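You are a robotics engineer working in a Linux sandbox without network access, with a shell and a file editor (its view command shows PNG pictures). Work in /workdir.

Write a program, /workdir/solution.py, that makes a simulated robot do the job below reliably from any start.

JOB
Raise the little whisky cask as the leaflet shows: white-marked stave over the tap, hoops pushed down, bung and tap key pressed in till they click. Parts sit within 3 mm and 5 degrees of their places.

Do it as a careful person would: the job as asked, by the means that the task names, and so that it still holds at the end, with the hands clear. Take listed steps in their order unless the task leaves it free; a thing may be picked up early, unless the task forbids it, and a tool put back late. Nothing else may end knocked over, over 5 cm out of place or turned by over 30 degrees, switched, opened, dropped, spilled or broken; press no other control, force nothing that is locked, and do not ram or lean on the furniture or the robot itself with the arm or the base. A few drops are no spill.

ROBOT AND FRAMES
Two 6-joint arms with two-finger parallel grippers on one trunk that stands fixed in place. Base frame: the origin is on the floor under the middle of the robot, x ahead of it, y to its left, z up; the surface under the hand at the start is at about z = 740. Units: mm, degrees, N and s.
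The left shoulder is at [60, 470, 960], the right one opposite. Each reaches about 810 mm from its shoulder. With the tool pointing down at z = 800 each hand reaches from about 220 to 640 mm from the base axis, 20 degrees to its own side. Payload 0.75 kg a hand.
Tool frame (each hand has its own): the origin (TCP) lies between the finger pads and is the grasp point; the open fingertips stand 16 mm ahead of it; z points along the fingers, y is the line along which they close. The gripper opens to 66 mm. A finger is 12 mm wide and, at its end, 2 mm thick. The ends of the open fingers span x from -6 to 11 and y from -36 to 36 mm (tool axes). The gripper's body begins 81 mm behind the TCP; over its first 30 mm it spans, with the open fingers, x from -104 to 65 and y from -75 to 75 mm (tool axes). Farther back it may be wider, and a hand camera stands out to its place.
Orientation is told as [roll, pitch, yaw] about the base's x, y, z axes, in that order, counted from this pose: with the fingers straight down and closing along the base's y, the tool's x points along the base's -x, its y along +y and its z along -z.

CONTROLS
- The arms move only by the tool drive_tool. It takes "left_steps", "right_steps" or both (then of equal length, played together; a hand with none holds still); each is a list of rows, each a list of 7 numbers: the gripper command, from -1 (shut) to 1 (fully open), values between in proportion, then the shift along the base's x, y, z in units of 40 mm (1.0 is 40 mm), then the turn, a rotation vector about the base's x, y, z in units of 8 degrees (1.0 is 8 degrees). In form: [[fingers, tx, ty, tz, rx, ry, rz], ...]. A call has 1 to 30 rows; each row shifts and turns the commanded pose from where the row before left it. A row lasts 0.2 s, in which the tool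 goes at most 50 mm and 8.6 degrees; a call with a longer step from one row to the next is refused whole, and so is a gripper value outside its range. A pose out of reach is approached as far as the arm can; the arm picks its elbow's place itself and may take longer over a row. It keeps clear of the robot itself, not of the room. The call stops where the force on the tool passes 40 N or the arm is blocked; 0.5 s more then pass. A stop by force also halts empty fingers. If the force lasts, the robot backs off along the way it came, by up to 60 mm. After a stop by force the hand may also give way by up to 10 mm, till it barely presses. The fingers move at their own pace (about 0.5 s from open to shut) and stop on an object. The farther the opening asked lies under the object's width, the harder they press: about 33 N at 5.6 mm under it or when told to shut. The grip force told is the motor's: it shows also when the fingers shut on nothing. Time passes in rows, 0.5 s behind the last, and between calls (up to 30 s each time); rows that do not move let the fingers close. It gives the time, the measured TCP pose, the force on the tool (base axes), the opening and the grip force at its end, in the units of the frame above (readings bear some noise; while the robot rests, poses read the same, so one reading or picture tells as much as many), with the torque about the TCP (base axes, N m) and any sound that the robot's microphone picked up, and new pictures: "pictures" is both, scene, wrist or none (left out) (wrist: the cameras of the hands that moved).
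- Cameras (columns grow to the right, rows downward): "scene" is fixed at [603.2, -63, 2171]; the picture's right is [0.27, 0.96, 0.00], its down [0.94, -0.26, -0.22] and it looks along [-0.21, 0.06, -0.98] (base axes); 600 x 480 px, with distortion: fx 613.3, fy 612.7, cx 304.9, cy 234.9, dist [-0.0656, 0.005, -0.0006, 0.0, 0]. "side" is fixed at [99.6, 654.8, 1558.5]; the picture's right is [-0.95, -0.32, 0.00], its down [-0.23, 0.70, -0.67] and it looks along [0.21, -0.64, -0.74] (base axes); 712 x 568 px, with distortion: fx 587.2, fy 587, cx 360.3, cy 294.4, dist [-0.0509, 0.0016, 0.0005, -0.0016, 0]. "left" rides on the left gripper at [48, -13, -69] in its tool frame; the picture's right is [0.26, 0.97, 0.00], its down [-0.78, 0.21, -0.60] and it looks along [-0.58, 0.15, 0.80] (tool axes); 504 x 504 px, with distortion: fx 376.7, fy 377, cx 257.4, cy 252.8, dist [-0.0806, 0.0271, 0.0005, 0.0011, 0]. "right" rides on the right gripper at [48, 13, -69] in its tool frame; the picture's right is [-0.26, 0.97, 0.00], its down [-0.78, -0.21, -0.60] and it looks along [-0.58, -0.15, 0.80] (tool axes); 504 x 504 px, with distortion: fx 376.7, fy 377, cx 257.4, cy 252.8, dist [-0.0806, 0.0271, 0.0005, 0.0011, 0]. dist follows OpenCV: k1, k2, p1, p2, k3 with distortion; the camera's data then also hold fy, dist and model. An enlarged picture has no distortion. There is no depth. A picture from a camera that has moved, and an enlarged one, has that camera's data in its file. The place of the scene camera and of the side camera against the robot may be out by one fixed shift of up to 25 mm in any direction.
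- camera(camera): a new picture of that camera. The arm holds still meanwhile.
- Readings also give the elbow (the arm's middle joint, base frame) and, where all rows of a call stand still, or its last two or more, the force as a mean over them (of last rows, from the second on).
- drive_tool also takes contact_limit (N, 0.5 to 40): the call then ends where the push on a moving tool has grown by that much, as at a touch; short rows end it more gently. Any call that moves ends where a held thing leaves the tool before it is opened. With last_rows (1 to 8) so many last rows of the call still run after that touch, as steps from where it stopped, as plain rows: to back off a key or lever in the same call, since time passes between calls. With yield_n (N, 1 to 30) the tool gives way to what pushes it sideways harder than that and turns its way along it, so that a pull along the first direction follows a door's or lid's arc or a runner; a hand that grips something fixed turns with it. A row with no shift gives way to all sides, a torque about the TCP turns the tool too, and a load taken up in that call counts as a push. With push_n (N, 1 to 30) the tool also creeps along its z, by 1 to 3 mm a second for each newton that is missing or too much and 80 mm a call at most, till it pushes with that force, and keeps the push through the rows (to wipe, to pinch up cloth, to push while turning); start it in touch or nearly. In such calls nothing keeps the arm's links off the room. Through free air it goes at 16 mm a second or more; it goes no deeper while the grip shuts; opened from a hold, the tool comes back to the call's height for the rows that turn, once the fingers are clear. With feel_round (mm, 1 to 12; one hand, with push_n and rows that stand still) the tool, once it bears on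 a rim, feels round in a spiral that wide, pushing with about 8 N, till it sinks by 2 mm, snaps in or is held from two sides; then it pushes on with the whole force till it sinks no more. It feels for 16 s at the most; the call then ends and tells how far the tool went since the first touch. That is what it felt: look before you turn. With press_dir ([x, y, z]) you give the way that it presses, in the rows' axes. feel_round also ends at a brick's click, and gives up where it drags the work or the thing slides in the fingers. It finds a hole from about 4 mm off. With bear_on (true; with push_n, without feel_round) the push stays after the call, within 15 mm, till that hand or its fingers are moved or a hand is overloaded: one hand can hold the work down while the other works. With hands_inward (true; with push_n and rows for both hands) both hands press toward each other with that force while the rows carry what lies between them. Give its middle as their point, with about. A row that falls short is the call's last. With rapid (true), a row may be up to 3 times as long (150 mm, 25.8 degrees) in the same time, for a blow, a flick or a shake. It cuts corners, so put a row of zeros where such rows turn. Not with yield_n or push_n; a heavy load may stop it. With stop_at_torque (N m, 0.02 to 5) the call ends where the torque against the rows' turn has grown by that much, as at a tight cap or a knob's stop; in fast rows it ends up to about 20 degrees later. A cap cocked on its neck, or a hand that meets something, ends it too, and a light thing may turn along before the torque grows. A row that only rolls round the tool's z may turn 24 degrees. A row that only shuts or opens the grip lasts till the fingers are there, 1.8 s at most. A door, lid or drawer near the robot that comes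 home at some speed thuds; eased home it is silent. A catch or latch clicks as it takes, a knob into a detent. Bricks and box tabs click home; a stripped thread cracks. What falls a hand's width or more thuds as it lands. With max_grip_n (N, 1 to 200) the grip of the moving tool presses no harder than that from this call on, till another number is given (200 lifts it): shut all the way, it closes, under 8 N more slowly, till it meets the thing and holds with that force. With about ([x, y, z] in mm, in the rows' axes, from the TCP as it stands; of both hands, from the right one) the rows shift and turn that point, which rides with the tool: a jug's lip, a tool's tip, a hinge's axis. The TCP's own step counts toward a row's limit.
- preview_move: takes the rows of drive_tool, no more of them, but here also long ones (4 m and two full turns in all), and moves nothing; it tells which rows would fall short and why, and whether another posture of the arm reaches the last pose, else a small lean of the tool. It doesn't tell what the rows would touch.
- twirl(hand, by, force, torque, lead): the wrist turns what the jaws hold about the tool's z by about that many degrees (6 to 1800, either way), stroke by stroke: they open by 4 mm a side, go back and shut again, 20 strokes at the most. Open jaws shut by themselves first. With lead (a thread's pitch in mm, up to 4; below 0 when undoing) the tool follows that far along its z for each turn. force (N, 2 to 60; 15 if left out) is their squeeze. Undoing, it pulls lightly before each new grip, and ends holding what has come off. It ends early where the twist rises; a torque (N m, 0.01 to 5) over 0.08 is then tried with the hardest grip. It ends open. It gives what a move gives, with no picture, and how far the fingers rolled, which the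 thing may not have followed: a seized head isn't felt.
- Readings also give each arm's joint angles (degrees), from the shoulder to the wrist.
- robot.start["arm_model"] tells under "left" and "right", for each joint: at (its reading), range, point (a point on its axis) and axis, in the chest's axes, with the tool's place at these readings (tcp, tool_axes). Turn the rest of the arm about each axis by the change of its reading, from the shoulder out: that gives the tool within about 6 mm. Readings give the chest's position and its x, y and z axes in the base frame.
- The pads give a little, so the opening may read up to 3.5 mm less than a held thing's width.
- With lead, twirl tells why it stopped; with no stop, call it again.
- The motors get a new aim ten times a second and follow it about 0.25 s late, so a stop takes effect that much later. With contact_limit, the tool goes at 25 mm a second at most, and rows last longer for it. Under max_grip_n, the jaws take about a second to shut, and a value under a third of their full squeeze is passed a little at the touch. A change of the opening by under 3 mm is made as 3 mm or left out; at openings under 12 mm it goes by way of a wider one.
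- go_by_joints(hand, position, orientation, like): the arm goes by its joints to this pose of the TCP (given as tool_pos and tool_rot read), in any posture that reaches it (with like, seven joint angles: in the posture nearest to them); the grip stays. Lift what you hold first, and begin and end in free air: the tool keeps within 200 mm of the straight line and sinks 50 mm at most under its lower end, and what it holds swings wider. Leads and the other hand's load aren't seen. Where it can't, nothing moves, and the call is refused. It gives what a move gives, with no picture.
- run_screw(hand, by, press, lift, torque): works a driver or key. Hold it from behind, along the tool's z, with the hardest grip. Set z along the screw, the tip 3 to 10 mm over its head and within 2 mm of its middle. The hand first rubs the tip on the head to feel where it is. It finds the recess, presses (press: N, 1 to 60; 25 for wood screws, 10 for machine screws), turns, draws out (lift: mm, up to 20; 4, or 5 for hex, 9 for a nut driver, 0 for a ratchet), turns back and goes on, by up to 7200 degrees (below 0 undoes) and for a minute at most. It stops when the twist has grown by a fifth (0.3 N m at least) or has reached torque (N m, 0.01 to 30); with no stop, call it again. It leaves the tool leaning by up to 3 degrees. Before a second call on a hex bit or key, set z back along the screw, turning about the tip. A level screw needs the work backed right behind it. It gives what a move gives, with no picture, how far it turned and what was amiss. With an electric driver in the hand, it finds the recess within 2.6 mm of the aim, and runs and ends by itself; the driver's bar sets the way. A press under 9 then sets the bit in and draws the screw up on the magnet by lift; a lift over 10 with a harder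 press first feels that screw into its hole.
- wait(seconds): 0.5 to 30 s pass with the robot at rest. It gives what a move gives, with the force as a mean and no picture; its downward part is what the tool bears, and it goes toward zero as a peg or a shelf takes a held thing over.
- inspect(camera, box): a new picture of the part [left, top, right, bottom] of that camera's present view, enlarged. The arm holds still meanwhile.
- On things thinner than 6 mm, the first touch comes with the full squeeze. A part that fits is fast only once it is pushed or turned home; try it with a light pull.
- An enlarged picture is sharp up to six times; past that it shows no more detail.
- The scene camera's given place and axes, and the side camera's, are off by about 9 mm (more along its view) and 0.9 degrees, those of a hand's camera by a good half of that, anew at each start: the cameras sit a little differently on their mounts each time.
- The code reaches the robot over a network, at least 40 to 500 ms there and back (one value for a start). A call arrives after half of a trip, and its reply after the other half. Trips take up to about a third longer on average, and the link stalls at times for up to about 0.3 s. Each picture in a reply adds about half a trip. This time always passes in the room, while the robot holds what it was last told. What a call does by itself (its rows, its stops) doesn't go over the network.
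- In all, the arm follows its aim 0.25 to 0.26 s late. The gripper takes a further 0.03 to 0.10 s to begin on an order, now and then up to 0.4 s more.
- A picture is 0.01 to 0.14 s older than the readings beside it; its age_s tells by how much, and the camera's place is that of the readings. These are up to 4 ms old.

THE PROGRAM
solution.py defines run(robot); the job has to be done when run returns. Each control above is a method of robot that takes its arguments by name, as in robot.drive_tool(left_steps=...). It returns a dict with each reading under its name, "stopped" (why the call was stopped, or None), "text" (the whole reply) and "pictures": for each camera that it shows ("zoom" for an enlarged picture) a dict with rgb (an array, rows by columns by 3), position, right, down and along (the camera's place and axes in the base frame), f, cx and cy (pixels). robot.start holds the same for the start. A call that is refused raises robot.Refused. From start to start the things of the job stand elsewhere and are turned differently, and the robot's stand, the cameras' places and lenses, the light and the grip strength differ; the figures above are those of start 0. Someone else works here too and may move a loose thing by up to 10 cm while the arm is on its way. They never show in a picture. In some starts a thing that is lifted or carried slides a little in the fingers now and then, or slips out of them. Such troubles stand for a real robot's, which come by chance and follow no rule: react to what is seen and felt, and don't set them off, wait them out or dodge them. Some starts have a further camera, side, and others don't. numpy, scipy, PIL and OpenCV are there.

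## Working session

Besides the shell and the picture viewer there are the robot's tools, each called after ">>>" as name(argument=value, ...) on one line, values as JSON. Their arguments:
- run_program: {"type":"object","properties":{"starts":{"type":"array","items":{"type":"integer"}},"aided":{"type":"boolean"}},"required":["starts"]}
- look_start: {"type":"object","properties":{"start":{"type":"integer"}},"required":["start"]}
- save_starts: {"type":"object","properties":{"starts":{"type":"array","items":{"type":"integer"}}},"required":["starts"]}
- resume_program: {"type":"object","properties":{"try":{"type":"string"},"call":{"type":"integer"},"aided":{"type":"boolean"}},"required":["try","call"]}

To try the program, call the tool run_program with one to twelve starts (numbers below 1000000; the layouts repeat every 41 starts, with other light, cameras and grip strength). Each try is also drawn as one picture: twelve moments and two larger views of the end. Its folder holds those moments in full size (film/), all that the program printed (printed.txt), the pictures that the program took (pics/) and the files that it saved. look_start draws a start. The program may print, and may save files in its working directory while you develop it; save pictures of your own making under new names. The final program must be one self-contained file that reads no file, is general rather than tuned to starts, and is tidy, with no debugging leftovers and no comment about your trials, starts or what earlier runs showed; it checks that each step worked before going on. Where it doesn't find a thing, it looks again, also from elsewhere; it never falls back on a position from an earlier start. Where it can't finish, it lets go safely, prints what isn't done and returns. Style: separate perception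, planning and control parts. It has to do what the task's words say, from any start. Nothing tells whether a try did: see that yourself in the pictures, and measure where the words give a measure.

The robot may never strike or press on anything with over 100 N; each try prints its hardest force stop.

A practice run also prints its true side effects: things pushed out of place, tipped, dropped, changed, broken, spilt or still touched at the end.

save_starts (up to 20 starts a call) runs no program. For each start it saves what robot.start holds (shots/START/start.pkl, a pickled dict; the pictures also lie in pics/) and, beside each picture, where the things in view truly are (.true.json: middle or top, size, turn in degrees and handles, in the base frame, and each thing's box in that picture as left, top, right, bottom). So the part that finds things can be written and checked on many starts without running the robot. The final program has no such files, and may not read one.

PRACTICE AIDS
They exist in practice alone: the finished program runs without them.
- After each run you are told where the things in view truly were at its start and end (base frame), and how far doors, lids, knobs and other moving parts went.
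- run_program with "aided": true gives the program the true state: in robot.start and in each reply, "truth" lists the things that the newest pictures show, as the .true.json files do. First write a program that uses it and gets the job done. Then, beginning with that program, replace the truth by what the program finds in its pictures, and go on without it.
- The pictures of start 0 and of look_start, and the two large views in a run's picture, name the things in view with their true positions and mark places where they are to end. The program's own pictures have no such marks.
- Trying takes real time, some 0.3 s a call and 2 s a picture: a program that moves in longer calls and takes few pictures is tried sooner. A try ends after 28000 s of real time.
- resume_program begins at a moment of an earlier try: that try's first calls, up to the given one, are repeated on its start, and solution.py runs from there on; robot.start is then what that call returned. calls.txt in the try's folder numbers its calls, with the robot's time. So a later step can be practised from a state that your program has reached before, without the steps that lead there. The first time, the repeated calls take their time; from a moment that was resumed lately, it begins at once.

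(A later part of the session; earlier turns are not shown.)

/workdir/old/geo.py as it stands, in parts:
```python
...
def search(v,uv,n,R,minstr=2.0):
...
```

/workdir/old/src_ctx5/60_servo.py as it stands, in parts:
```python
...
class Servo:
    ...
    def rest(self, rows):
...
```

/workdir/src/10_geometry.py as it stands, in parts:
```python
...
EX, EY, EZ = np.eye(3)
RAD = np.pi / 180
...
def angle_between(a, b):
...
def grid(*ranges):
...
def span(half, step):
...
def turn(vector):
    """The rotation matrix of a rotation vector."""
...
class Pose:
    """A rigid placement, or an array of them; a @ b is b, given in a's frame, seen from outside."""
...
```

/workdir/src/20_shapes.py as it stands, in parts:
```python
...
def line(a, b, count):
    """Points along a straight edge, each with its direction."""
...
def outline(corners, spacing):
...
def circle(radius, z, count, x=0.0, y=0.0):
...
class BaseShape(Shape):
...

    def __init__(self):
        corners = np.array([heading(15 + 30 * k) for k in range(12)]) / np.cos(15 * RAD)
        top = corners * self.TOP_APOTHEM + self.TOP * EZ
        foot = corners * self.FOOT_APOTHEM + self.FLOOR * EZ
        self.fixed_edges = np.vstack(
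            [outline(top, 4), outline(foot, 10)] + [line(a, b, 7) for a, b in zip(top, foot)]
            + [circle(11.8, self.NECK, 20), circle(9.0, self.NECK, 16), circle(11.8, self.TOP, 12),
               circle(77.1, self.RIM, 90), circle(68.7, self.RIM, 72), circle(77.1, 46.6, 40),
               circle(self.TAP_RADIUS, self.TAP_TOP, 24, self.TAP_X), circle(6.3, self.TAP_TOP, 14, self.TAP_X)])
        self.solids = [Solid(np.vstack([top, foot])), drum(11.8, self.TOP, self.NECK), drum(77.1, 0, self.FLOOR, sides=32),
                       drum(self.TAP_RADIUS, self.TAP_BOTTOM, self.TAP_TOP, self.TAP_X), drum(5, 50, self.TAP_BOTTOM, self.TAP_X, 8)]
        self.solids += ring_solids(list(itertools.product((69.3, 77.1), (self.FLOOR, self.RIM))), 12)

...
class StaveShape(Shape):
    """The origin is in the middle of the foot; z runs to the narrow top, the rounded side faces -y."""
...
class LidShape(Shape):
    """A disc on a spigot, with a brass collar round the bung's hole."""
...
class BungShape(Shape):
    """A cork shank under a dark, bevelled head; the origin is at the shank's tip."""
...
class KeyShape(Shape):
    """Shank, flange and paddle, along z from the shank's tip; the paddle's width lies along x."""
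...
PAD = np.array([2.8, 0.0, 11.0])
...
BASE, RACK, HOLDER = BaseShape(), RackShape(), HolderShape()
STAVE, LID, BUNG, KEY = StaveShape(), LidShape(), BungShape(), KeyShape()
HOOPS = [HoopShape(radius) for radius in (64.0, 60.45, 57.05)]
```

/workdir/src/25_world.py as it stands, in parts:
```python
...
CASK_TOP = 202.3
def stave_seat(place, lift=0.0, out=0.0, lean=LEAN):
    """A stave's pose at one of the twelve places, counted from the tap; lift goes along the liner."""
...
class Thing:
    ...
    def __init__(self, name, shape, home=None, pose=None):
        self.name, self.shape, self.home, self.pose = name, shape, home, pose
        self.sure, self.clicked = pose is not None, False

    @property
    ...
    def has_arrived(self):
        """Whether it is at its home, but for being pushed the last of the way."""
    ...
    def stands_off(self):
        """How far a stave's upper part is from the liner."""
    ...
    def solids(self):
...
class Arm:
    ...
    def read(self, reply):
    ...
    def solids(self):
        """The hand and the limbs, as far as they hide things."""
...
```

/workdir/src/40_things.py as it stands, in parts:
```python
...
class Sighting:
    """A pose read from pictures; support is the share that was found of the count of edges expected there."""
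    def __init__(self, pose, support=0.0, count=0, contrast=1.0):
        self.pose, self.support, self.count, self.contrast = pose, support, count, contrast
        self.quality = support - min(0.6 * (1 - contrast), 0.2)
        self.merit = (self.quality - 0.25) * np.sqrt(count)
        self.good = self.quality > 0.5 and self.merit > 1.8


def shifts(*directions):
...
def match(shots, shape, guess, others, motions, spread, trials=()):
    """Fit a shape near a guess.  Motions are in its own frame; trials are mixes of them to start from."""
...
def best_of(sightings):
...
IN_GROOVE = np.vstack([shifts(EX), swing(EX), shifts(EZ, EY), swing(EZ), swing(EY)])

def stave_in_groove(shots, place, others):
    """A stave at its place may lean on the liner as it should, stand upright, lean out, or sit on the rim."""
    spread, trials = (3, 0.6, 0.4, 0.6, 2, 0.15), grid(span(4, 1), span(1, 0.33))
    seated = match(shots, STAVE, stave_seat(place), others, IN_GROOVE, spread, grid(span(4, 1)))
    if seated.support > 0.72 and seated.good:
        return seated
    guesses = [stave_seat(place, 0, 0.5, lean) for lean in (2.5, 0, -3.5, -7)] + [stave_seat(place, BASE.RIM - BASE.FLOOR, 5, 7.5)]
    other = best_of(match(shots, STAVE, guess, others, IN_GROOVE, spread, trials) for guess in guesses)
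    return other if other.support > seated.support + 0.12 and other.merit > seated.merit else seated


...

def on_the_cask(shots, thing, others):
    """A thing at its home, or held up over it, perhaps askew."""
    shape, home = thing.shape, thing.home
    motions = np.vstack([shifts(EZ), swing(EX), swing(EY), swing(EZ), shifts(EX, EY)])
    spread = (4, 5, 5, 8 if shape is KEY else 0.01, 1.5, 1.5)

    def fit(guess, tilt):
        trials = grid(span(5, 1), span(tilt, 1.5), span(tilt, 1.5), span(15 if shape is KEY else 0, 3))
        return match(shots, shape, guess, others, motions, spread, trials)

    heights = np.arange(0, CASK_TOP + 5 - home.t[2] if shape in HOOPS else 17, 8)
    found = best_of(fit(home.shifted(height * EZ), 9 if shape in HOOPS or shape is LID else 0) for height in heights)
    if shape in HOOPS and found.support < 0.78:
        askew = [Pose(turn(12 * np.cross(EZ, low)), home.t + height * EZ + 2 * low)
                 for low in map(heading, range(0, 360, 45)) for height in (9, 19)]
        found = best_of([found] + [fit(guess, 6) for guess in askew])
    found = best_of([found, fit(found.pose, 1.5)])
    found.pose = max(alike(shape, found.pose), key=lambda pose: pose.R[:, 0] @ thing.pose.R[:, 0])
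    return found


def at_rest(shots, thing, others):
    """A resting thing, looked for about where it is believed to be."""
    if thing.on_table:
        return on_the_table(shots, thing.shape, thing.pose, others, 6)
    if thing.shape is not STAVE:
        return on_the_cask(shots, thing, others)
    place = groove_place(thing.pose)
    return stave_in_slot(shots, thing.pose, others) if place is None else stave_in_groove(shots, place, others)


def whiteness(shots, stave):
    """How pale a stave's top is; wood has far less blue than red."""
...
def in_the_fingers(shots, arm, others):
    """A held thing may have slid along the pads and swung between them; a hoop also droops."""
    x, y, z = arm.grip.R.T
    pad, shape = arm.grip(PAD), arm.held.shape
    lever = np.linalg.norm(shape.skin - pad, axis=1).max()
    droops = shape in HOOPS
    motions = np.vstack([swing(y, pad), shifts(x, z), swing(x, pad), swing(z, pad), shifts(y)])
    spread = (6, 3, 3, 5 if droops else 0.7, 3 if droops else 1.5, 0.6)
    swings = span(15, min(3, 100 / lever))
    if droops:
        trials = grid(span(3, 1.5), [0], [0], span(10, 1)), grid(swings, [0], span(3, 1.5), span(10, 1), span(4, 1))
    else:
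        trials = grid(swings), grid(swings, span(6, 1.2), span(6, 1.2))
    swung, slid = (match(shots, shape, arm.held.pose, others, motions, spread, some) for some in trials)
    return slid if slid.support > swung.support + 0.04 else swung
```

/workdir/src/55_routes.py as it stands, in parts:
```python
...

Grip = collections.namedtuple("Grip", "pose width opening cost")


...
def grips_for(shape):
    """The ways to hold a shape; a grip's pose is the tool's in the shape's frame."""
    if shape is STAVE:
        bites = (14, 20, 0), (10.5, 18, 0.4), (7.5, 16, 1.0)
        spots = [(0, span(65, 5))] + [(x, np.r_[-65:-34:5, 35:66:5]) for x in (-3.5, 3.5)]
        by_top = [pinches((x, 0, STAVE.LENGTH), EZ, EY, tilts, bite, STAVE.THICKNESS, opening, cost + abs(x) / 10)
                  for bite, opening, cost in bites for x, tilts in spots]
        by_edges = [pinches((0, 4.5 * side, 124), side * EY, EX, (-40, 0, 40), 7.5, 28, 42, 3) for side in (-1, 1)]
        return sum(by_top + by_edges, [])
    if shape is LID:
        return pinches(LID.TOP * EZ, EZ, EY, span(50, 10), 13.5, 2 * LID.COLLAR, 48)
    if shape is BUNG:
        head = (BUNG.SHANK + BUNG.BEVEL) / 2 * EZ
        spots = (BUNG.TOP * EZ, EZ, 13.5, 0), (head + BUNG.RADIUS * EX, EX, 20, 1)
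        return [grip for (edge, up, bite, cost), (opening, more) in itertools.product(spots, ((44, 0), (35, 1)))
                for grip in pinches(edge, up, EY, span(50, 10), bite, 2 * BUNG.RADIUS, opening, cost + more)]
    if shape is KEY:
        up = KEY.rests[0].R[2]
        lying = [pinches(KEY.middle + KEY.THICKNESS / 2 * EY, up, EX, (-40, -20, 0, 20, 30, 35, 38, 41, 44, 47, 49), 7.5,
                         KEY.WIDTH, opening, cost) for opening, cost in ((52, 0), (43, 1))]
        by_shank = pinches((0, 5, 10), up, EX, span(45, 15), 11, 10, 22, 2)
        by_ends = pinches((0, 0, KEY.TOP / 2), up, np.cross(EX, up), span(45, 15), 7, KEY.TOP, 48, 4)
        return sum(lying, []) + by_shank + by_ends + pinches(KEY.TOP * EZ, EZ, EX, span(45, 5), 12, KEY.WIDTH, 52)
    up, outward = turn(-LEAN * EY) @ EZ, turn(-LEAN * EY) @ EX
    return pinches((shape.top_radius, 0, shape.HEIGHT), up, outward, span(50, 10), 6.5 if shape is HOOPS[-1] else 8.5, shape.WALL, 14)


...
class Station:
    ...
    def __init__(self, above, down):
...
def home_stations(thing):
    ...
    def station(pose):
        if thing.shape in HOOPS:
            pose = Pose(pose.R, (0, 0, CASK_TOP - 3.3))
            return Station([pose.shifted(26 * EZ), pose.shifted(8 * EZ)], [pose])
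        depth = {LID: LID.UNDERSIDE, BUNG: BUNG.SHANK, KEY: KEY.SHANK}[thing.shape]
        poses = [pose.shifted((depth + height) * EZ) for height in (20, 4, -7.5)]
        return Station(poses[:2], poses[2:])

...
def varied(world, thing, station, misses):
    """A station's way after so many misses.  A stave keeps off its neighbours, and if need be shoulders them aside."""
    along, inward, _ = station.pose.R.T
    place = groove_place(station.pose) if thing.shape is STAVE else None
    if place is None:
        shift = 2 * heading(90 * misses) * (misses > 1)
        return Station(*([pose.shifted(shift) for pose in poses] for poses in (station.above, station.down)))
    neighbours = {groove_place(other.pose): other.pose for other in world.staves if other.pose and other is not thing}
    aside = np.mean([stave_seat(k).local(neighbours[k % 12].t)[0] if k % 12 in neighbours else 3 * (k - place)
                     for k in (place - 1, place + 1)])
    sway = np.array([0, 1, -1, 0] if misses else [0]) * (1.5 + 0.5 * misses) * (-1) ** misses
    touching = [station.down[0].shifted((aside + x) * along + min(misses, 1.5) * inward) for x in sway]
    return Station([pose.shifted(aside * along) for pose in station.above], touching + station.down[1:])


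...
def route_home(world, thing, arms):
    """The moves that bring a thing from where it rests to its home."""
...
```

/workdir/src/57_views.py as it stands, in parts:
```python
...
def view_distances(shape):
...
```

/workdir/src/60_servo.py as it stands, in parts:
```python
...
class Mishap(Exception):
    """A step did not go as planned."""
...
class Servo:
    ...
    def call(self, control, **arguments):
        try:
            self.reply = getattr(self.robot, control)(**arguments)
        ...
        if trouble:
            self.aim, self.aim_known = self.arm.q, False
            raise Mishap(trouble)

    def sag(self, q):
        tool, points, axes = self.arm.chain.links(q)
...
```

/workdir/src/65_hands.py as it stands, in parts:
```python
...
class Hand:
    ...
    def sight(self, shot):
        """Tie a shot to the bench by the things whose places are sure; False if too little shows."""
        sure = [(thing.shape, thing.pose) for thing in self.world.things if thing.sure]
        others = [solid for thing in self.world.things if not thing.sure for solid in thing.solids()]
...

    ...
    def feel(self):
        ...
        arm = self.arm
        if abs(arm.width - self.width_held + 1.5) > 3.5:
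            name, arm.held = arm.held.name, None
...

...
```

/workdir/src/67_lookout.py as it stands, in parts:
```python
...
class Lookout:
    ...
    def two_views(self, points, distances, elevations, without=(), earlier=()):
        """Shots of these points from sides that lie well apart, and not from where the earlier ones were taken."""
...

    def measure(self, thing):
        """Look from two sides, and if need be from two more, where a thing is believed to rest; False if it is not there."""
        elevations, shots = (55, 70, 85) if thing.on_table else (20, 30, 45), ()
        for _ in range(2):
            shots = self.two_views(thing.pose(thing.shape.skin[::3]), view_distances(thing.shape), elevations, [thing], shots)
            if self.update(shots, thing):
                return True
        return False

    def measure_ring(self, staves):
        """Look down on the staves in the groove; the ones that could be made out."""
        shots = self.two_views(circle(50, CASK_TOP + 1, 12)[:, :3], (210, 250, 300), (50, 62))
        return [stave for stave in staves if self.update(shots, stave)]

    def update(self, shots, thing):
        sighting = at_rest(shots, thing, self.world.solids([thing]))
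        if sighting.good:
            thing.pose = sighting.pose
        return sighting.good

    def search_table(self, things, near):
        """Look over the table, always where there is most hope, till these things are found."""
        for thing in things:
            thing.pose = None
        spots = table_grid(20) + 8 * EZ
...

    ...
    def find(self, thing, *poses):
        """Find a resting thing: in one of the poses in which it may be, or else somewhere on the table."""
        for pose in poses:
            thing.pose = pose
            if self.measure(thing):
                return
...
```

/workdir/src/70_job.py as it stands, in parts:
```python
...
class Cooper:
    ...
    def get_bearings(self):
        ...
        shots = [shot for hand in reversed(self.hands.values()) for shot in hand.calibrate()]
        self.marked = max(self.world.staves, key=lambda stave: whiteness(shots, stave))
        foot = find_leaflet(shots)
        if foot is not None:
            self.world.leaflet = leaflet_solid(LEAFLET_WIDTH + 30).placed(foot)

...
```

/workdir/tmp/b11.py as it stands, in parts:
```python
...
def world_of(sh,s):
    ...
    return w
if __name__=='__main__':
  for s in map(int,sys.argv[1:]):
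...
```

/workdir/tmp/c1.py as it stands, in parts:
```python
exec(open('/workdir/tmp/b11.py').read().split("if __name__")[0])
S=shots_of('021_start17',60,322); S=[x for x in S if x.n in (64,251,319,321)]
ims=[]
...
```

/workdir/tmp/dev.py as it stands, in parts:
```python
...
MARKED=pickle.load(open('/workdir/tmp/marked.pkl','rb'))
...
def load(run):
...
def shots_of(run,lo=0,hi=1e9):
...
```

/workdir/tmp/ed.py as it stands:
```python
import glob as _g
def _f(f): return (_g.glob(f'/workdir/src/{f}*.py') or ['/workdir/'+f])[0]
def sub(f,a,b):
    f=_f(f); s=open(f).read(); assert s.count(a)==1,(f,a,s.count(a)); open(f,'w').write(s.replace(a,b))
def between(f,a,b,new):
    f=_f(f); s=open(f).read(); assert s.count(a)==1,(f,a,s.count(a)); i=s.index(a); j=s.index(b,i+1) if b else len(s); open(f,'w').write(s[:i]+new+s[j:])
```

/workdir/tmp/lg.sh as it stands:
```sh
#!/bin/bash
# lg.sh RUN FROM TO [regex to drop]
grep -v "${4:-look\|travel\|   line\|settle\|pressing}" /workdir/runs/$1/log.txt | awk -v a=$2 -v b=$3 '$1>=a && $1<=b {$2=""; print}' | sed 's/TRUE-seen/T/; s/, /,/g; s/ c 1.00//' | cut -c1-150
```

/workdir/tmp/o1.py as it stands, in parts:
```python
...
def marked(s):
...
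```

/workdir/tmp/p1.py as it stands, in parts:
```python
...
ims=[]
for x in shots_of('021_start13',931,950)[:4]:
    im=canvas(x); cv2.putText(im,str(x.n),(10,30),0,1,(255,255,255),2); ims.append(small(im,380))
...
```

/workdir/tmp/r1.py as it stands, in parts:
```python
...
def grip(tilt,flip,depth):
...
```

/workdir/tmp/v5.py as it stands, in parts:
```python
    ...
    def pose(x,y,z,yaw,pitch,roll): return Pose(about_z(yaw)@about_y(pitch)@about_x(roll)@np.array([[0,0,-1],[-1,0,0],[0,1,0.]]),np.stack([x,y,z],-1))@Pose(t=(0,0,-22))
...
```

View /workdir/tmp/a.png

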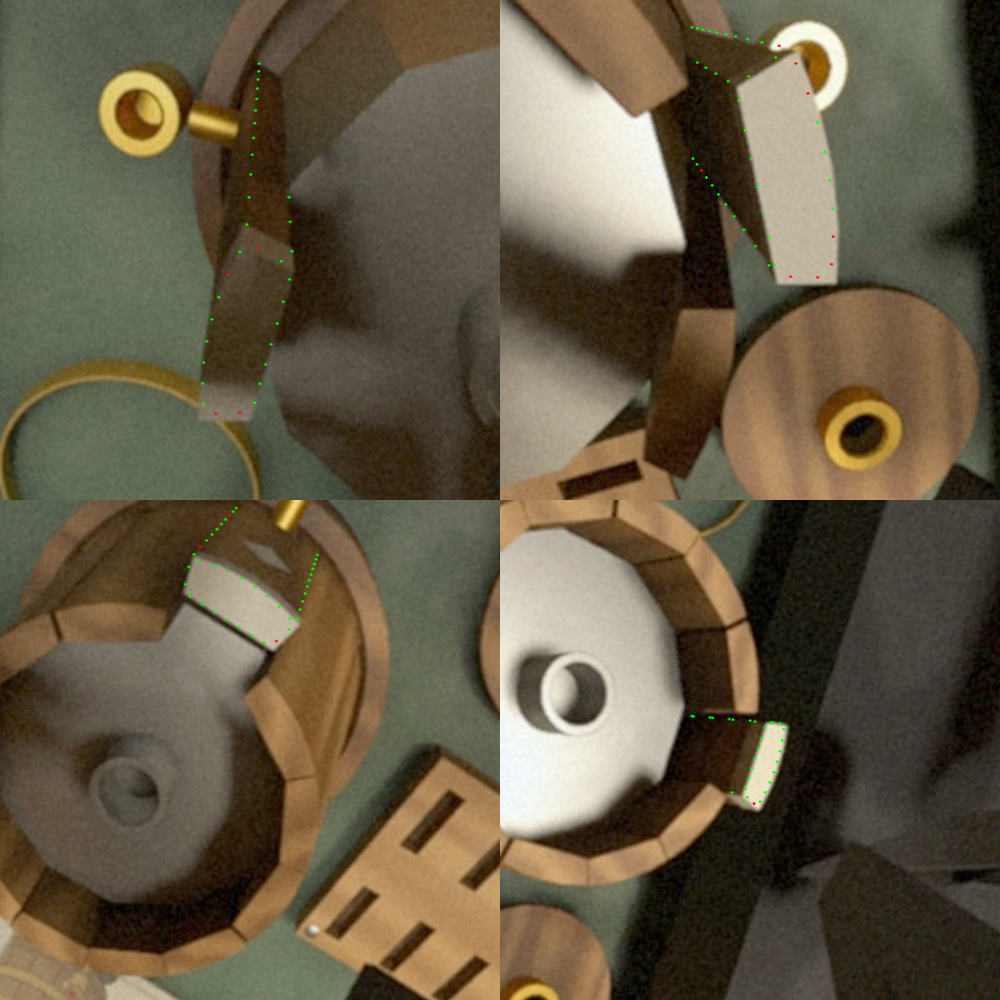

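```bash
cd /workdir && cat > tmp/c2.py <<'E'
exec(open('/workdir/tmp/b11.py').read().split("if __name__")[0])
def mk(gx,gy,gz,cap):
    s=StaveShape()
    def section(outer, inner, z, g=0):
        return np.array([[-inner, 4.5+g, z], [inner, 4.5+g, z], [outer, -2.4-g, z], [outer / 2, -4.0-g, z],[0, -4.5-g, z], [-outer / 2, -4.0-g, z], [-outer, -2.4-g, z]])
    top, foot = section(13.75, 11.6, 140), section(16.6, 14.9, 0.0); t2=section(13.75+gx,11.6+gx,140+gz,gy)
    sides = [line(top[k], foot[k], 12) for k in (0, 1, 2, 6)]
    s.fixed_edges=np.vstack([outline(t2,3.5),outline(foot,5),*sides]); return s
cases=[]
for r in ['021_start17','021_start12','021_start13','021_start14','020_start3','020_start7','020_start10']:
    s=int(r.split('start')[1]); L=[l.split() for l in open(f'/workdir/runs/{r}/log.txt') if 'at_rest stave0>0' in l and 'home' in l]
    S=shots_of(r,0,int(L[-1][0]))
    for l in L:
        n=int(l[0]); shots=[x for x in S if x.n<=n][-int(l[4]):]; w=world_of(shots[-1],s); cases.append((shots,w.solids([w.staves[0]]),stave_seat(0) if int(l[-1])>2 else stave_seat(0,0,.5,0)))
print(len(cases))
for g in [(0,0,0),(.3,.3,.3),(.3,.3,0),(.5,.3,.3),(.5,.5,.5),(.3,.3,.6),(.5,.3,.6),(.4,.4,.4),(.3,.2,.3),(.3,.4,.3),(.2,.3,.3)]:
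    sh=mk(*g,5); f=[match(a,sh,p,o,IN_GROOVE,(3,.6,.4,.6,2,.15),grid(span(4,1),span(.66,.33))) for a,o,p in cases]
    print(g,np.mean([x.support for x in f]).round(2),np.round([x.support for x in f],2))
E
timeout 500 python tmp/c2.py
```

```text
30
(0, 0, 0) 0.64 [0.62 0.52 0.5  0.49 0.54 0.83 0.66 0.56 0.64 0.66 0.63 0.78 0.81 0.82 0.65 0.64 0.53 0.68 0.6  0.55 0.65 0.57 0.62 0.61 0.79 0.56 0.68 0.58 0.5  0.79]
(0.3, 0.3, 0.3) 0.87 [0.83 0.76 0.81 0.71 0.65 0.9  0.92 1.   0.85 0.79 0.94 1.   0.85 0.97 0.78 0.9  0.73 0.98 0.78 0.87 0.76 0.94 0.88 0.88 1.   0.97 0.83 0.96 1.   0.94]
(0.3, 0.3, 0) 0.87 [0.83 0.76 0.81 0.66 0.71 0.91 0.92 1.   0.83 0.74 0.91 1.   0.88 0.97 0.85 0.85 0.73 0.95 0.78 0.87 0.76 0.94 0.88 0.82 0.95 0.97 0.9  0.91 1.   0.94]
(0.5, 0.3, 0.3) 0.86 [0.79 0.7  0.81 0.73 0.71 0.89 0.94 1.   0.83 0.74 0.91 1.   0.89 0.97 0.78 0.92 0.73 0.95 0.74 0.86 0.76 0.94 0.84 0.85 0.95 0.97 0.8  0.95 1.   0.94]
(0.5, 0.5, 0.5) 0.74 [0.71 0.57 0.65 0.77 0.54 0.91 0.72 0.71 0.77 0.47 0.69 0.6  0.86 0.9  0.71 0.73 0.8  0.94 0.61 0.55 0.65 0.94 0.81 0.64 0.79 0.97 0.73 0.58 0.94 0.91]
(0.3, 0.3, 0.6) 0.87 [0.82 0.79 0.79 0.74 0.64 0.91 0.92 1.   0.85 0.85 0.94 1.   0.85 0.93 0.78 0.9  0.73 0.97 0.78 0.84 0.76 0.94 0.88 0.88 1.   0.97 0.8  0.92 0.95 0.94]
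(0.5, 0.3, 0.6) 0.86 [0.76 0.7  0.79 0.74 0.61 0.91 0.92 0.94 0.84 0.76 0.91 1.   0.89 0.97 0.78 0.92 0.73 0.97 0.76 0.86 0.76 0.94 0.81 0.85 0.95 0.97 0.77 0.96 1.   0.94]
(0.4, 0.4, 0.4) 0.84 [0.76 0.78 0.81 0.76 0.64 0.9  0.86 1.   0.88 0.68 0.74 1.   0.89 0.97 0.78 0.92 0.73 0.98 0.78 0.81 0.76 0.94 0.88 0.76 0.95 0.95 0.67 0.75 1.   0.94]
(0.3, 0.2, 0.3) 0.85 [0.87 0.72 0.76 0.63 0.66 0.89 0.92 0.89 0.81 0.85 0.91 1.   0.85 0.97 0.77 0.86 0.75 0.95 0.76 0.83 0.71 0.94 0.81 0.91 0.95 0.86 0.87 0.92 0.89 0.91]
(0.3, 0.4, 0.3) 0.85 [0.79 0.74 0.81 0.77 0.61 0.89 0.87 1.   0.88 0.68 0.74 1.   0.88 0.97 0.78 0.92 0.73 0.98 0.78 0.73 0.76 0.94 0.88 0.85 1.   0.97 0.77 0.75 1.   0.94]
(0.2, 0.3, 0.3) 0.87 [0.84 0.74 0.79 0.71 0.64 0.9  0.92 0.94 0.85 0.85 0.89 1.   0.91 0.97 0.78 0.87 0.73 0.98 0.75 0.85 0.76 0.94 0.88 0.85 1.   0.95 0.87 0.96 1.   0.94]
```

```bash
cd /workdir && for d in runs/02[01]_*; do awk '/CHECKPOINT before closing/{f=1} /CHECKPOINT before fitting the large/{f=0} f' $d/log.txt | grep at_rest | awk -v d=$d '$7<0.72 || /BAD/ {print d,$4,$7,$9,$12,$NF}'; done | cut -c1-80; grep -n "^STAVE\|StaveShape()" src/*.py; cat tmp/p11.py | head -30
```

```text
runs/020_start0 stave0>0 0.69 35 home[0.2, 5
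runs/020_start1 stave0>0 0.50 36 BAD 5
runs/020_start11 stave0>0 0.53 30 BAD 5
runs/020_start12 stave0>0 0.53 40 BAD 5
runs/020_start3 stave0>0 0.57 40 home[0.3, 5
runs/020_start32 stave3>7 0.70 50 home[1.6, 5
runs/020_start4 stave0>0 0.60 35 home[-0.3, 5
runs/020_start5 stave0>0 0.63 41 home[0.8, 5
runs/020_start7 stave0>0 0.56 39 home[0.5, 5
runs/020_start7 stave2>7 0.57 28 BAD 5
runs/020_start7 stave7>8 0.65 34 home[-1.9, 5
runs/020_start8 stave0>0 0.58 36 home[0.3, 5
runs/020_start8 stave0>0 0.53 38 BAD 5
runs/020_start9 stave0>0 0.68 50 home[1.1, 5
runs/021_start12 stave0>0 0.64 33 home[-0.1, 5
runs/021_start14 stave0>0 0.71 41 home[0.6, 5
runs/021_start15 stave0>0 0.63 30 home[-0.1, 5
runs/021_start16 stave0>0 0.55 31 BAD 5
runs/021_start17 stave0>0 0.47 70 BAD 0
runs/021_start18 stave0>0 0.71 34 home[1.2, 5
runs/021_start20 stave9>6 0.56 57 home[3.1, 5
runs/021_start22 stave0>0 0.52 44 home[-0.1, 5
runs/021_start6 stave0>0 0.58 52 home[-0.6, 5
runs/021_start9 stave0>0 0.55 33 BAD 5
src/20_shapes.py:290:STAVE, LID, BUNG, KEY = StaveShape(), LidShape(), BungShape(), KeyShape()
import glob,re,collections,numpy as np,sys
R=[];W=[]
for f in sorted(glob.glob(f'runs/{sys.argv[1]}_*/log.txt')):
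    if '021_start17' in f: continue
    last=None;push=None;tk=False
    for l in open(f):
        if 'TAKE' in l: tk='hoop' in l
        if ' shut ' in l and tk: W.append(float(l.split()[-1])); tk=False
        m=re.search(r'at_rest (\w+) hoop 2 sup.*home(\[.*?\])',l)
        if m:
            v=np.array(eval(m[2]))
            if push and last is not None: R.append((m[1][0],f[5:-8],last,push,v))
            last=v;push=None
        m=re.search(r'PUSH_DOWN (\w+) \w+ az (\S+).*z (\S+) depth (\S+)',l)
        if m: push=[float(m[2]),float(m[3]),float(m[4]),None]
        m=re.search(r'pressed to (\[.*?\])',l)
        if m and push: push[3]=eval(m[1])[2]
print('widths',sorted(W)[:8])
H=dict(l=109.7,m=149.7,s=189.5)
def side(v,az): a=np.radians(az); return v[2]+60*np.radians(v[3]*np.sin(a)-v[4]*np.cos(a))
for k,f,a,p,b in R:
    if b[2]<-0.45: print(k,f,'before z %.1f near %.1f far %.1f'%(a[2],side(a,p[0]),side(a,p[0]+180)),'aim %.1f tip %.1f'%(p[1]-p[2]-H[k],p[3]-H[k]),'after z %.1f near %.1f far %.1f'%(b[2],side(b,p[0]),side(b,p[0]+180)))
```

```bash
cd /workdir && cat > tmp/c3.py <<'E'
import glob,re,sys
for f in sorted(glob.glob(f'runs/{sys.argv[1]}_*/log.txt')):
    out=[];arm=False
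    for l in open(f):
        if 'TAKE' in l: hoop='hoop' in l
        if 'lowered True' in l and hoop: arm=True
        m=re.search(r'at_rest (\w+) hoop 2 sup (\S+).*home(\[.*?\])',l)
        if m and arm:
            v=eval(m[3]); out.append('%s z%.0f t%.0f'%(m[1][0],v[2],(v[3]**2+v[4]**2)**.5)); arm=False
        if 'PUSH_DOWN' in l: out.append('|')
    print(f[5:-8],' '.join(out).replace('| ','|'))
E
python tmp/c3.py '02[01]'; python tmp/p11.py '02[01]'; tmp/lg.sh 021_start15 440 560 | grep -n "small" | head -12
```

```text
020_start0 l z17 t1 ||||m z24 t1 ||||s z23 t4 |||||
020_start1 l z16 t0 ||||m z22 t0 |||||s z22 t3 ||||
020_start10 l z25 t1 ||||||m z20 t0 ||||s z23 t5 |||||
020_start11 l z17 t1 ||||m z20 t1 ||||s z22 t3 |||||
020_start12 l z17 t0 ||||m z20 t1 |||||
020_start3 l z16 t0 ||||m z18 t1 |||s z23 t6 s z22 t2 |||
020_start32 l z26 t0 |||||m z20 t0 ||||s z22 t3 ||||
020_start4 l z17 t0 ||||||||||m z19 t1 |||s z22 t3 ||||
020_start5 l z17 t0 |||m z28 t2 |||s z22 t3 ||||
020_start7 l z26 t2 |||||||m z20 t0 |||||s z22 t7 s z23 t8 s z23 t4 ||||
020_start8 l z16 t1 |||m z19 t0 |||s z24 t5 s z22 t3 ||||
020_start9 l z17 t0 |||||m z24 t1 |||
021_start12 l z17 t1 ||||m z27 t2 ||||s z22 t2 ||||
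021_start13 l z27 t1 |||||m z36 t5 |||||s z23 t4 ||||
021_start14 l z14 t1 |||m z27 t1 ||||s z23 t3 |||
021_start15 l z15 t1 |||||m z19 t1 ||||s z4 t15
021_start16 l z26 t2 ||||||||m z22 t3 |||s z22 t4 ||||||||
021_start17 l z88 t11 ||l z76 t11 |
021_start18 l z16 t1 |||||m z19 t0 |||||||s z22 t3 |||||
021_start19 l z26 t1 ||||||m z20 t1 |||s z24 t4 |||||
021_start20 l z15 t2 ||||m z28 t1 ||||s z24 t5 s z24 t3 ||||
021_start22 l z5 t17 l z16 t1 ||||||||m z19 t0 |||||s z22 t4 |||||
021_start6 l z13 t15 l z17 t1 ||||m z28 t2 ||||s z25 t3 |||
021_start9 l z15 t1 ||||m z21 t1 |||s z23 t4 ||||
widths [0.6, 0.7, 0.7, 0.7, 0.7, 0.7, 0.7, 0.7]
m 020_start1 before z 2.1 near 5.4 far -1.2 aim 0.2 tip -0.1 after z -1.3 near -3.2 far 0.6
s 020_start10 before z 2.0 near 1.6 far 2.4 aim -0.1 tip 0.4 after z -0.6 near -0.8 far -0.4
m 020_start4 before z 5.3 near -1.2 far 11.8 aim -0.2 tip -1.5 after z -0.5 near 0.1 far -1.1
s 020_start4 before z 0.6 near 3.9 far -2.7 aim 0.6 tip 0.1 after z -1.1 near -0.2 far -2.0
s 020_start5 before z 1.0 near 4.4 far -2.4 aim 0.5 tip 0.0 after z -0.7 near -0.7 far -0.7
s 020_start7 before z 4.4 near 6.9 far 1.9 aim -0.1 tip -2.7 after z -1.1 near 1.0 far -3.2
m 021_start12 before z 1.4 near 1.5 far 1.3 aim 0.4 tip 0.1 after z -0.5 near -0.1 far -0.9
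s 021_start14 before z 10.5 near 7.7 far 13.3 aim -1.1 tip -2.8 after z -0.5 near 1.3 far -2.3
m 021_start15 before z 1.8 near 2.7 far 0.9 aim 0.2 tip 2.1 after z -0.8 near -0.5 far -1.1
s 021_start16 before z 1.3 near 4.1 far -1.5 aim 0.4 tip 0.0 after z -0.8 near -1.5 far -0.1
s 021_start20 before z 0.2 near -3.6 far 4.0 aim 0.8 tip 2.0 after z -1.6 near -3.1 far -0.1
```

```bash
cd /workdir && python tmp/p9.py 2>&1 | tail -25 | cut -c1-170; for s in 6 22 15; do grep -B7 -m1 "MISHAP.*\(left the\|not in the f\|does not show\)" runs/021_start$s/log.txt | cut -c1-170; echo; done
```

```text
stave 312 mean [-0.  -0.   0.3  0.1  0.1  0.1] sd [1.  0.5 0.7 0.2 0.6 0.3]
     ('020_start10', [0.6, -1.5, 7.0, -0.5, 0.4, 0.0], '0.86', '7.5', '60')
     ('021_start13', [-10.2, -0.7, 0.6, -0.0, 3.3, 0.3], '0.71', '7.6', '25')
large hoop 25 mean [ 0.   0.2 -0.5 -0.1 -0.7 -0.1] sd [0.4 2.1 2.  0.4 1.4 1.1]
     ('020_start32', [0.1, -3.6, 0.9, -0.2, 0.3, 1.7], '0.86', '1.4', '11')
     ('021_start13', [-0.4, -3.9, 1.2, 0.3, 0.8, 2.2], '0.85', '1.3', '40')
     ('021_start17', [1.3, 2.5, -8.3, -1.2, -6.2, -1.7], '0.40', '0.0', '11')
medium hoop 23 mean [-0.2  0.3 -0.1  0.  -0.2 -0.1] sd [0.4 2.2 2.  0.2 1.  1.2]
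     ('020_start10', [-0.8, -4.2, 1.7, -0.2, 1.1, 2.6], '0.87', '1.2', '50')
     ('020_start7', [0.8, 3.7, -7.6, 0.1, -2.7, -2.2], '0.83', '1.1', '21')
     ('021_start13', [-0.5, 4.4, 1.8, 0.2, 0.5, -2.7], '0.87', '1.5', '50')
     ('021_start18', [-1.0, -4.0, 2.4, 0.1, 1.3, 2.3], '0.90', '1.5', '30')
     ('021_start9', [-0.1, 3.6, 1.0, 0.1, 0.5, -1.8], '0.74', '1.1', '11')
small hoop 25 mean [ 0.  -0.1 -0.9  0.3 -0.8  0.1] sd [0.3 1.4 1.2 1.1 1.  0.7]
     ('020_start7', [0.4, -2.1, -4.3, -0.5, -2.2, 1.3], '0.65', '0.8', '21')
     ('020_start7', [1.0, 1.2, -4.4, 3.8, -4.1, -0.5], '0.75', '1.1', '28')
lid 20 mean [-0.2 -0.  -0.1  0.1  0.6 -0. ] sd [1.5 0.2 0.2 0.2 2.8 0.1]
     ('020_start0', [-6.5, 0.1, -0.1, 0.0, 12.7, 0.0], '0.28', '30.6', '10')
bung 21 mean [ 0.2 -0.  -0.2 -0.  -0.1  0. ] sd [0.8 0.1 0.5 0.1 0.5 0.1]
tap key 29 mean [ 0.   0.1 -0.2 -0.4 -0.1  0. ] sd [0.2 0.5 0.5 0.9 0.2 0.1]
 379  735.9    line right err [0.9, -0.1, 0.3] F [0.0, 1.7, 1.4] w 14.3
 379  735.9    settle err [0.9, -0.1, 0.3, 0.0, -0.0, -0.1]
 380  737.6    line right err [-0.0, -0.3, -0.8] F [0.9, 0.2, 1.1] w 14.3
 380  737.6    settle err [-0.0, -0.3, -0.8, -0.1, 0.0, 0.2]
 381  738.9   shut 1.3
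 382  741.5 STOPPED stopped in row 7 (right hand): the held thing left the tool; the commanded pose is now the measured one
 382  741.5 TEXT stopped in row 7 (right hand): the held thing left the tool; the commanded pose is now the measured one
 382  741.5 MISHAP stopped in row 7 (right hand): the held thing left the tool; the commanded pose is now the measured one

 382  736.9    line right err [-0.9, -0.7, -0.2] F [0.4, 0.4, 2.4] w 13.7
 382  736.9    settle err [-0.9, -0.7, -0.2, -0.3, -0.1, 0.1]
 383  738.7    line right err [-0.3, 0.6, -0.2] F [-1.5, -0.8, 1.7] w 13.7
 383  738.7    settle err [-0.3, 0.6, -0.2, 0.1, 0.1, 0.2]
 384  739.9   shut 0.7
 385  742.3 STOPPED stopped in row 7 (right hand): the held thing left the tool; the commanded pose is now the measured one
 385  742.3 TEXT stopped in row 7 (right hand): the held thing left the tool; the commanded pose is now the measured one
 385  742.3 MISHAP stopped in row 7 (right hand): the held thing left the tool; the commanded pose is now the measured one

 658 1382.6    line left err [-2.3, 0.3, 0.3] F [0.8, -0.3, 1.5] w 13.5
 661 1386.6    settle err [0.1, -0.9, -0.3, -0.0, 0.0, -0.0]
 662 1388.1   shut 0.7
 663 1390.4    line left err [-0.7, 0.3, 0.2] F [0.6, 0.3, -4.2] w 0.7
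 664 1395.9    travel right err [-1.2, -0.8, 0.6] q [0, -40, 110, 0, 85, 0]
 665 1401.3 STOPPED stopped in row 20 (left hand): the held thing left the tool; the commanded pose is now the measured one
 665 1401.3 TEXT heard: thud | stopped in row 20 (left hand): the held thing left the tool; the commanded pose is now the measured one
 665 1401.3 MISHAP stopped in row 20 (left hand): the held thing left the tool; the commanded pose is now the measured one
```

```bash
cd /workdir && tmp/lg.sh 021_start15 630 680 | cut -c1-170; python - <<'E'
import pickle
f=open('/workdir/runs/021_start15/log.pkl','rb')
try:
    while True:
        k,n,d=pickle.load(f)
        if k=='call' and 662<=n<=665: print(n,d['reply']['left_tool_pos'],d['reply']['left_tool_rot'],len(list(d['args'].values())[0]))
except EOFError: pass
E
```

```text
632  at_rest medium hoop 2 sup 0.90 n 110 home[0.1,0.2,1.8,2.2,2.1,-0.0] T [-0.0,1.3,-0.5] tilt 3
632  PUSH_DOWN edge left az 60 slant 15 r 57.9 z 154.6 depth 4.7
633  shut 0.0
642  PRESS [-3.5,-6.1,-26.0] at [29.5,50.8,158.9] r 58.8 9.1
646  pressed to [30.5,51.0,151.8] r 59.4 click False
652  at_rest medium hoop 2 sup 0.94 n 103 home[-0.1,0.1,-0.8,0.3,-0.1,0.0] T [0.0,0.7,0.1] tilt 0
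653  CHECKPOINT before fitting the small hoop
653  TAKE left small hoop grip 8 slant 11 [-101.1,291.6,-0.1] yaw -56 tilt 0
655  at_rest small hoop 1 sup 0.97 n 59 c 0.63 [-101.2,291.3,-0.1] yaw -56 tilt 0 T [0.2,0.6,0.1] tilt 0
662  shut 0.7
665  STOPPED stopped in row 20 (left hand): the held thing left the tool; the commanded pose is now the measured one
665  TEXT heard: thud | stopped in row 20 (left hand): the held thing left the tool; the commanded pose is now the measured one
665  MISHAP stopped in row 20 (left hand): the held thing left the tool; the commanded pose is now the measured one
666  TEXT heard: thud
669  lowered True [-0.8,-0.4,-1.0,-0.1,0.1,-0.3]
676  at_rest small hoop 2 sup 0.09 n 369 c -0.01 BAD [-98.8,293.4,-0.2] yaw -56 tilt 0
680  at_rest small hoop 2 sup 0.13 n 374 c 0.00 BAD [-104.0,295.8,-0.1] yaw -56 tilt 0
662 [381.2, 291.7, 767.7] [5.7, -13.4, -143.3] 3
663 [379.6, 292.0, 819.9] [6.0, -13.5, -143.1] 7
664 [379.6, 291.9, 820.0] [6.0, -13.5, -143.2] 22
665 [432.6, 116.5, 1007.8] [1.6, -2.8, -37.6] 27
```

```bash
cd /workdir && cat > tmp/e1.py <<'E'
exec(open('tmp/ed.py').read())
sub('20_shapes','''    def __init__(self):
        def section(outer, inner, z):
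            return np.array([[-inner, 4.5, z], [inner, 4.5, z], [outer, -2.4, z], [outer / 2, -4.0, z],
                             [0, -4.5, z], [-outer / 2, -4.0, z], [-outer, -2.4, z]])
        top, foot = section(13.75, 11.6, self.LENGTH), section(16.6, 14.9, 0.0)
        sides = [line(top[k], foot[k], 12) for k in (0, 1, 2, 6)]
        self.fixed_edges = np.vstack([outline(top, 3.5), outline(foot, 5), *sides])
''','''    def __init__(self, paint=0.0):
        def section(outer, inner, z):
            return np.array([[-inner, 4.5, z], [inner, 4.5, z], [outer, -2.4, z], [outer / 2, -4.0, z],
                             [0, -4.5, z], [-outer / 2, -4.0, z], [-outer, -2.4, z]])
        top, foot = section(13.75, 11.6, self.LENGTH), section(16.6, 14.9, 0.0)
        sides = [line(top[k], foot[k], 12) for k in (0, 1, 2, 6)]
        self.fixed_edges = np.vstack([outline(top + paint * np.sign(top), 3.5), outline(foot, 5), *sides])
''')
sub('20_shapes','STAVE, LID, BUNG, KEY = StaveShape(), LidShape(), BungShape(), KeyShape()','STAVE, PAINTED_STAVE, LID, BUNG, KEY = StaveShape(), StaveShape(0.3), LidShape(), BungShape(), KeyShape()')
sub('25_world','''        self.sure, self.clicked = pose is not None, False
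''','''        self.looks, self.sure, self.clicked = shape, pose is not None, False
''')
sub('65_hands','sure = [(thing.shape, thing.pose)','sure = [(thing.looks, thing.pose)')
sub('70_job','''whiteness(shots, stave))
''','''whiteness(shots, stave))
        self.marked.looks = PAINTED_STAVE
''')
between('40_things','def stave_in_groove','def on_the_cask','''def stave_in_groove(shots, shape, place, others):
    """A stave at its place may lean on the liner as it should, stand upright, lean out, or sit on the rim."""
    spread, trials = (3, 0.6, 0.4, 0.6, 2, 0.15), grid(span(4, 1), span(1, 0.33))
    seated = match(shots, shape, stave_seat(place), others, IN_GROOVE, spread, grid(span(4, 1)))
    if seated.support > 0.72 and seated.good:
        return seated
    guesses = [stave_seat(place, 0, 0.5, lean) for lean in (2.5, 0, -3.5, -7)] + [stave_seat(place, BASE.RIM - BASE.FLOOR, 5, 7.5)]
    other = best_of(match(shots, shape, guess, others, IN_GROOVE, spread, trials) for guess in guesses)
    return other if other.support > seated.support + 0.12 and other.merit > seated.merit else seated


def stave_in_slot(shots, shape, guess, others):
    return match(shots, shape, guess, others, IN_GROOVE, (0.7, 1.0, 0.3, 0.5, 1.5, 0.2), grid(span(1, 1), span(6, 0.33)))


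def askew(height, tilt, count):
    """Poses of a hoop round the cask that hang down by this tilt, to all sides."""
    return [Pose(turn(tilt * np.cross(EZ, low)), height * EZ + tilt / 7 * low) for low in map(heading, np.arange(count) * 360 / count)]


''')
sub('40_things','''        askew = [Pose(turn(12 * np.cross(EZ, low)), home.t + height * EZ + 2 * low)
                 for low in map(heading, range(0, 360, 45)) for height in (9, 19)]
        found = best_of([found] + [fit(guess, 6) for guess in askew])
''','''        found = best_of([found] + [fit(guess, 6) for height in (9, 19) for guess in askew(home.t[2] + height, 12, 8)])
    if shape in HOOPS and found.support < 0.68:
        caught = [askew(CASK_TOP + over - shape.radius * np.sin(tilt * RAD), tilt, 12) for tilt in (12, 22, 31) for over in (0, 9)]
        found = best_of([found] + [fit(guess, 6) for guess in sum(caught, [])])
''')
sub('40_things','''    return stave_in_slot(shots, thing.pose, others) if place is None else stave_in_groove(shots, place, others)
''','''    if place is None:
        return stave_in_slot(shots, thing.looks, thing.pose, others)
    return stave_in_groove(shots, thing.looks, place, others)
''')
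sub('40_things','pad, shape = arm.grip(PAD), arm.held.shape','pad, shape = arm.grip(PAD), arm.held.looks')
sub('40_things','''self.merit > 1.8
''','''self.merit > 1.8
        self.plain = self.good and support > 0.62
''')
between('67_lookout','    def measure(self','    def search_table','''    def measure(self, thing):
        """The best sighting, from two sides and if need be from two more, where a thing is believed to rest."""
        elevations, shots, best = (55, 70, 85) if thing.on_table else (20, 30, 45), (), Sighting(None)
        for _ in range(2):
            shots = self.two_views(thing.pose(thing.shape.skin[::3]), view_distances(thing.shape), elevations, [thing], shots)
            sighting = at_rest(shots, thing, self.world.solids([thing]))
            if sighting.plain:
                return sighting
            best = best_of([best, sighting])
        return best

    def measure_ring(self, staves):
        """Look down on the staves in the groove, and more closely at those that cannot be made out."""
        shots = self.two_views(circle(50, CASK_TOP + 1, 12)[:, :3], (210, 250, 300), (50, 62))
        for stave in [stave for stave in staves if not self.update(shots, stave)]:
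            self.find(stave, stave.pose)

    def update(self, shots, thing):
        sighting = at_rest(shots, thing, self.world.solids([thing]))
        if sighting.good:
            thing.pose = sighting.pose
        return sighting.good

''')
between('67_lookout','        for pose in poses:\n            thing.pose = pose',None,'''        best = Sighting(None)
        for thing.pose in poses:
            sighting = self.measure(thing)
            if sighting.plain:
                thing.pose = sighting.pose
                return
            best = best_of([best, sighting])
        self.search_table([thing], poses[0].t)
        if thing.pose is None and not best.good:
            raise Mishap(f"the {thing.name} was not found")
        thing.pose = thing.pose or best.pose


''')
sub('67_lookout','''        for thing.pose in poses:
''','''        for pose in poses:
            thing.pose = pose
''')
sub('60_servo','''            self.aim, self.aim_known = self.arm.q, False
            raise''','''            self.aim, self.aim_known = self.arm.q, False
            if "left the tool" in trouble:
                self.arm.held = None
            raise''')
sub('65_hands','if abs(arm.width - self.width_held + 1.5) > 3.5:','if arm.width < 0.2 or abs(arm.width - self.width_held + 1.5) > 3.5:')
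sub('55_routes','6.5 if shape is HOOPS[-1] else 8.5, shape.WALL','HOOP_BITES[shape], shape.WALL')
sub('55_routes','''
Grip = collections''','''HOOP_BITES = dict(zip(HOOPS, (10, 8.5, 6.5)))

Grip = collections''')
sub('55_routes','(0, 0, CASK_TOP - 3.3))','(0, 0, CASK_TOP - min(3.3, 11.8 - HOOP_BITES[thing.shape])))')
E
python tmp/e1.py; cat > tmp/c4.py <<'E'
exec(open('/workdir/tmp/b11.py').read().split("if __name__")[0])
S=shots_of('021_start17',318,350); off=np.r_[MARKED[17]-(11,135.9),740]
shots=S[:2]; w=world_of(shots[-1],17); t=w.staves[0]; t.looks=PAINTED_STAVE; t.home=stave_seat(0); f=at_rest(shots,t,w.solids([t])); t.pose=f.pose; print(f.support,f.good,t.stands_off())
for n in (345,349):
    shots=[x for x in S if x.n<=n][-2:]; w=world_of(shots[-1],17); t=w.hoops[0]; t.pose=t.home; t0=time.time()
    f=on_the_cask(shots,t,w.solids([t])); tr=[x for x in shots[-1].d['truth'] if 'large' in x['name']]
    print(n,'%.2f'%f.support,f.count,f.pose.t.round(1),'tilt %.0f'%angle_between(f.pose.R[:,2],EZ),tr and ((tr[0]['centre']-off-f.pose(7*EZ)).round(1),tr[0]['tilt']),'%.1fs'%(time.time()-t0))
    t.pose=f.pose; print(t.has_arrived(),len(route_home(w,t,w.arms)))
E
timeout 500 python tmp/c4.py; grep -n "STOPPED" runs/0[12]*/log.txt | grep -v "left the tool" | cut -c1-200 | tail; python - <<'E'
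import pickle
f=open('/workdir/runs/021_start15/log.pkl','rb')
try:
    while True:
        k,n,d=pickle.load(f)
        if k=='call' and 665<=n<=667: print(n,d['reply']['stopped'],d['reply']['left_gripper_width'])
except EOFError: pass
E
```

```text
0.7285714285714285 True 8.915003785396557
345 0.83 222 [  2.8  -0.4 173.7] tilt 28 (array([-0.1,  1.4, -0.9]), 28) 5.7s
True 1
349 0.84 222 [  2.9  -0.2 173.1] tilt 28 (array([-0.2,  1.2, -0.3]), 28) 5.7s
True 1
runs/021_start17/log.txt:724: 662 1411.2 STOPPED stopped in row 16 (left hand): the arm was blocked (forearm on something outside); the commanded pose is now the measured one
665 stopped in row 20 (left hand): the held thing left the tool; the commanded pose is now the measured one 0.0
666 None 0.0
667 None 0.0
```

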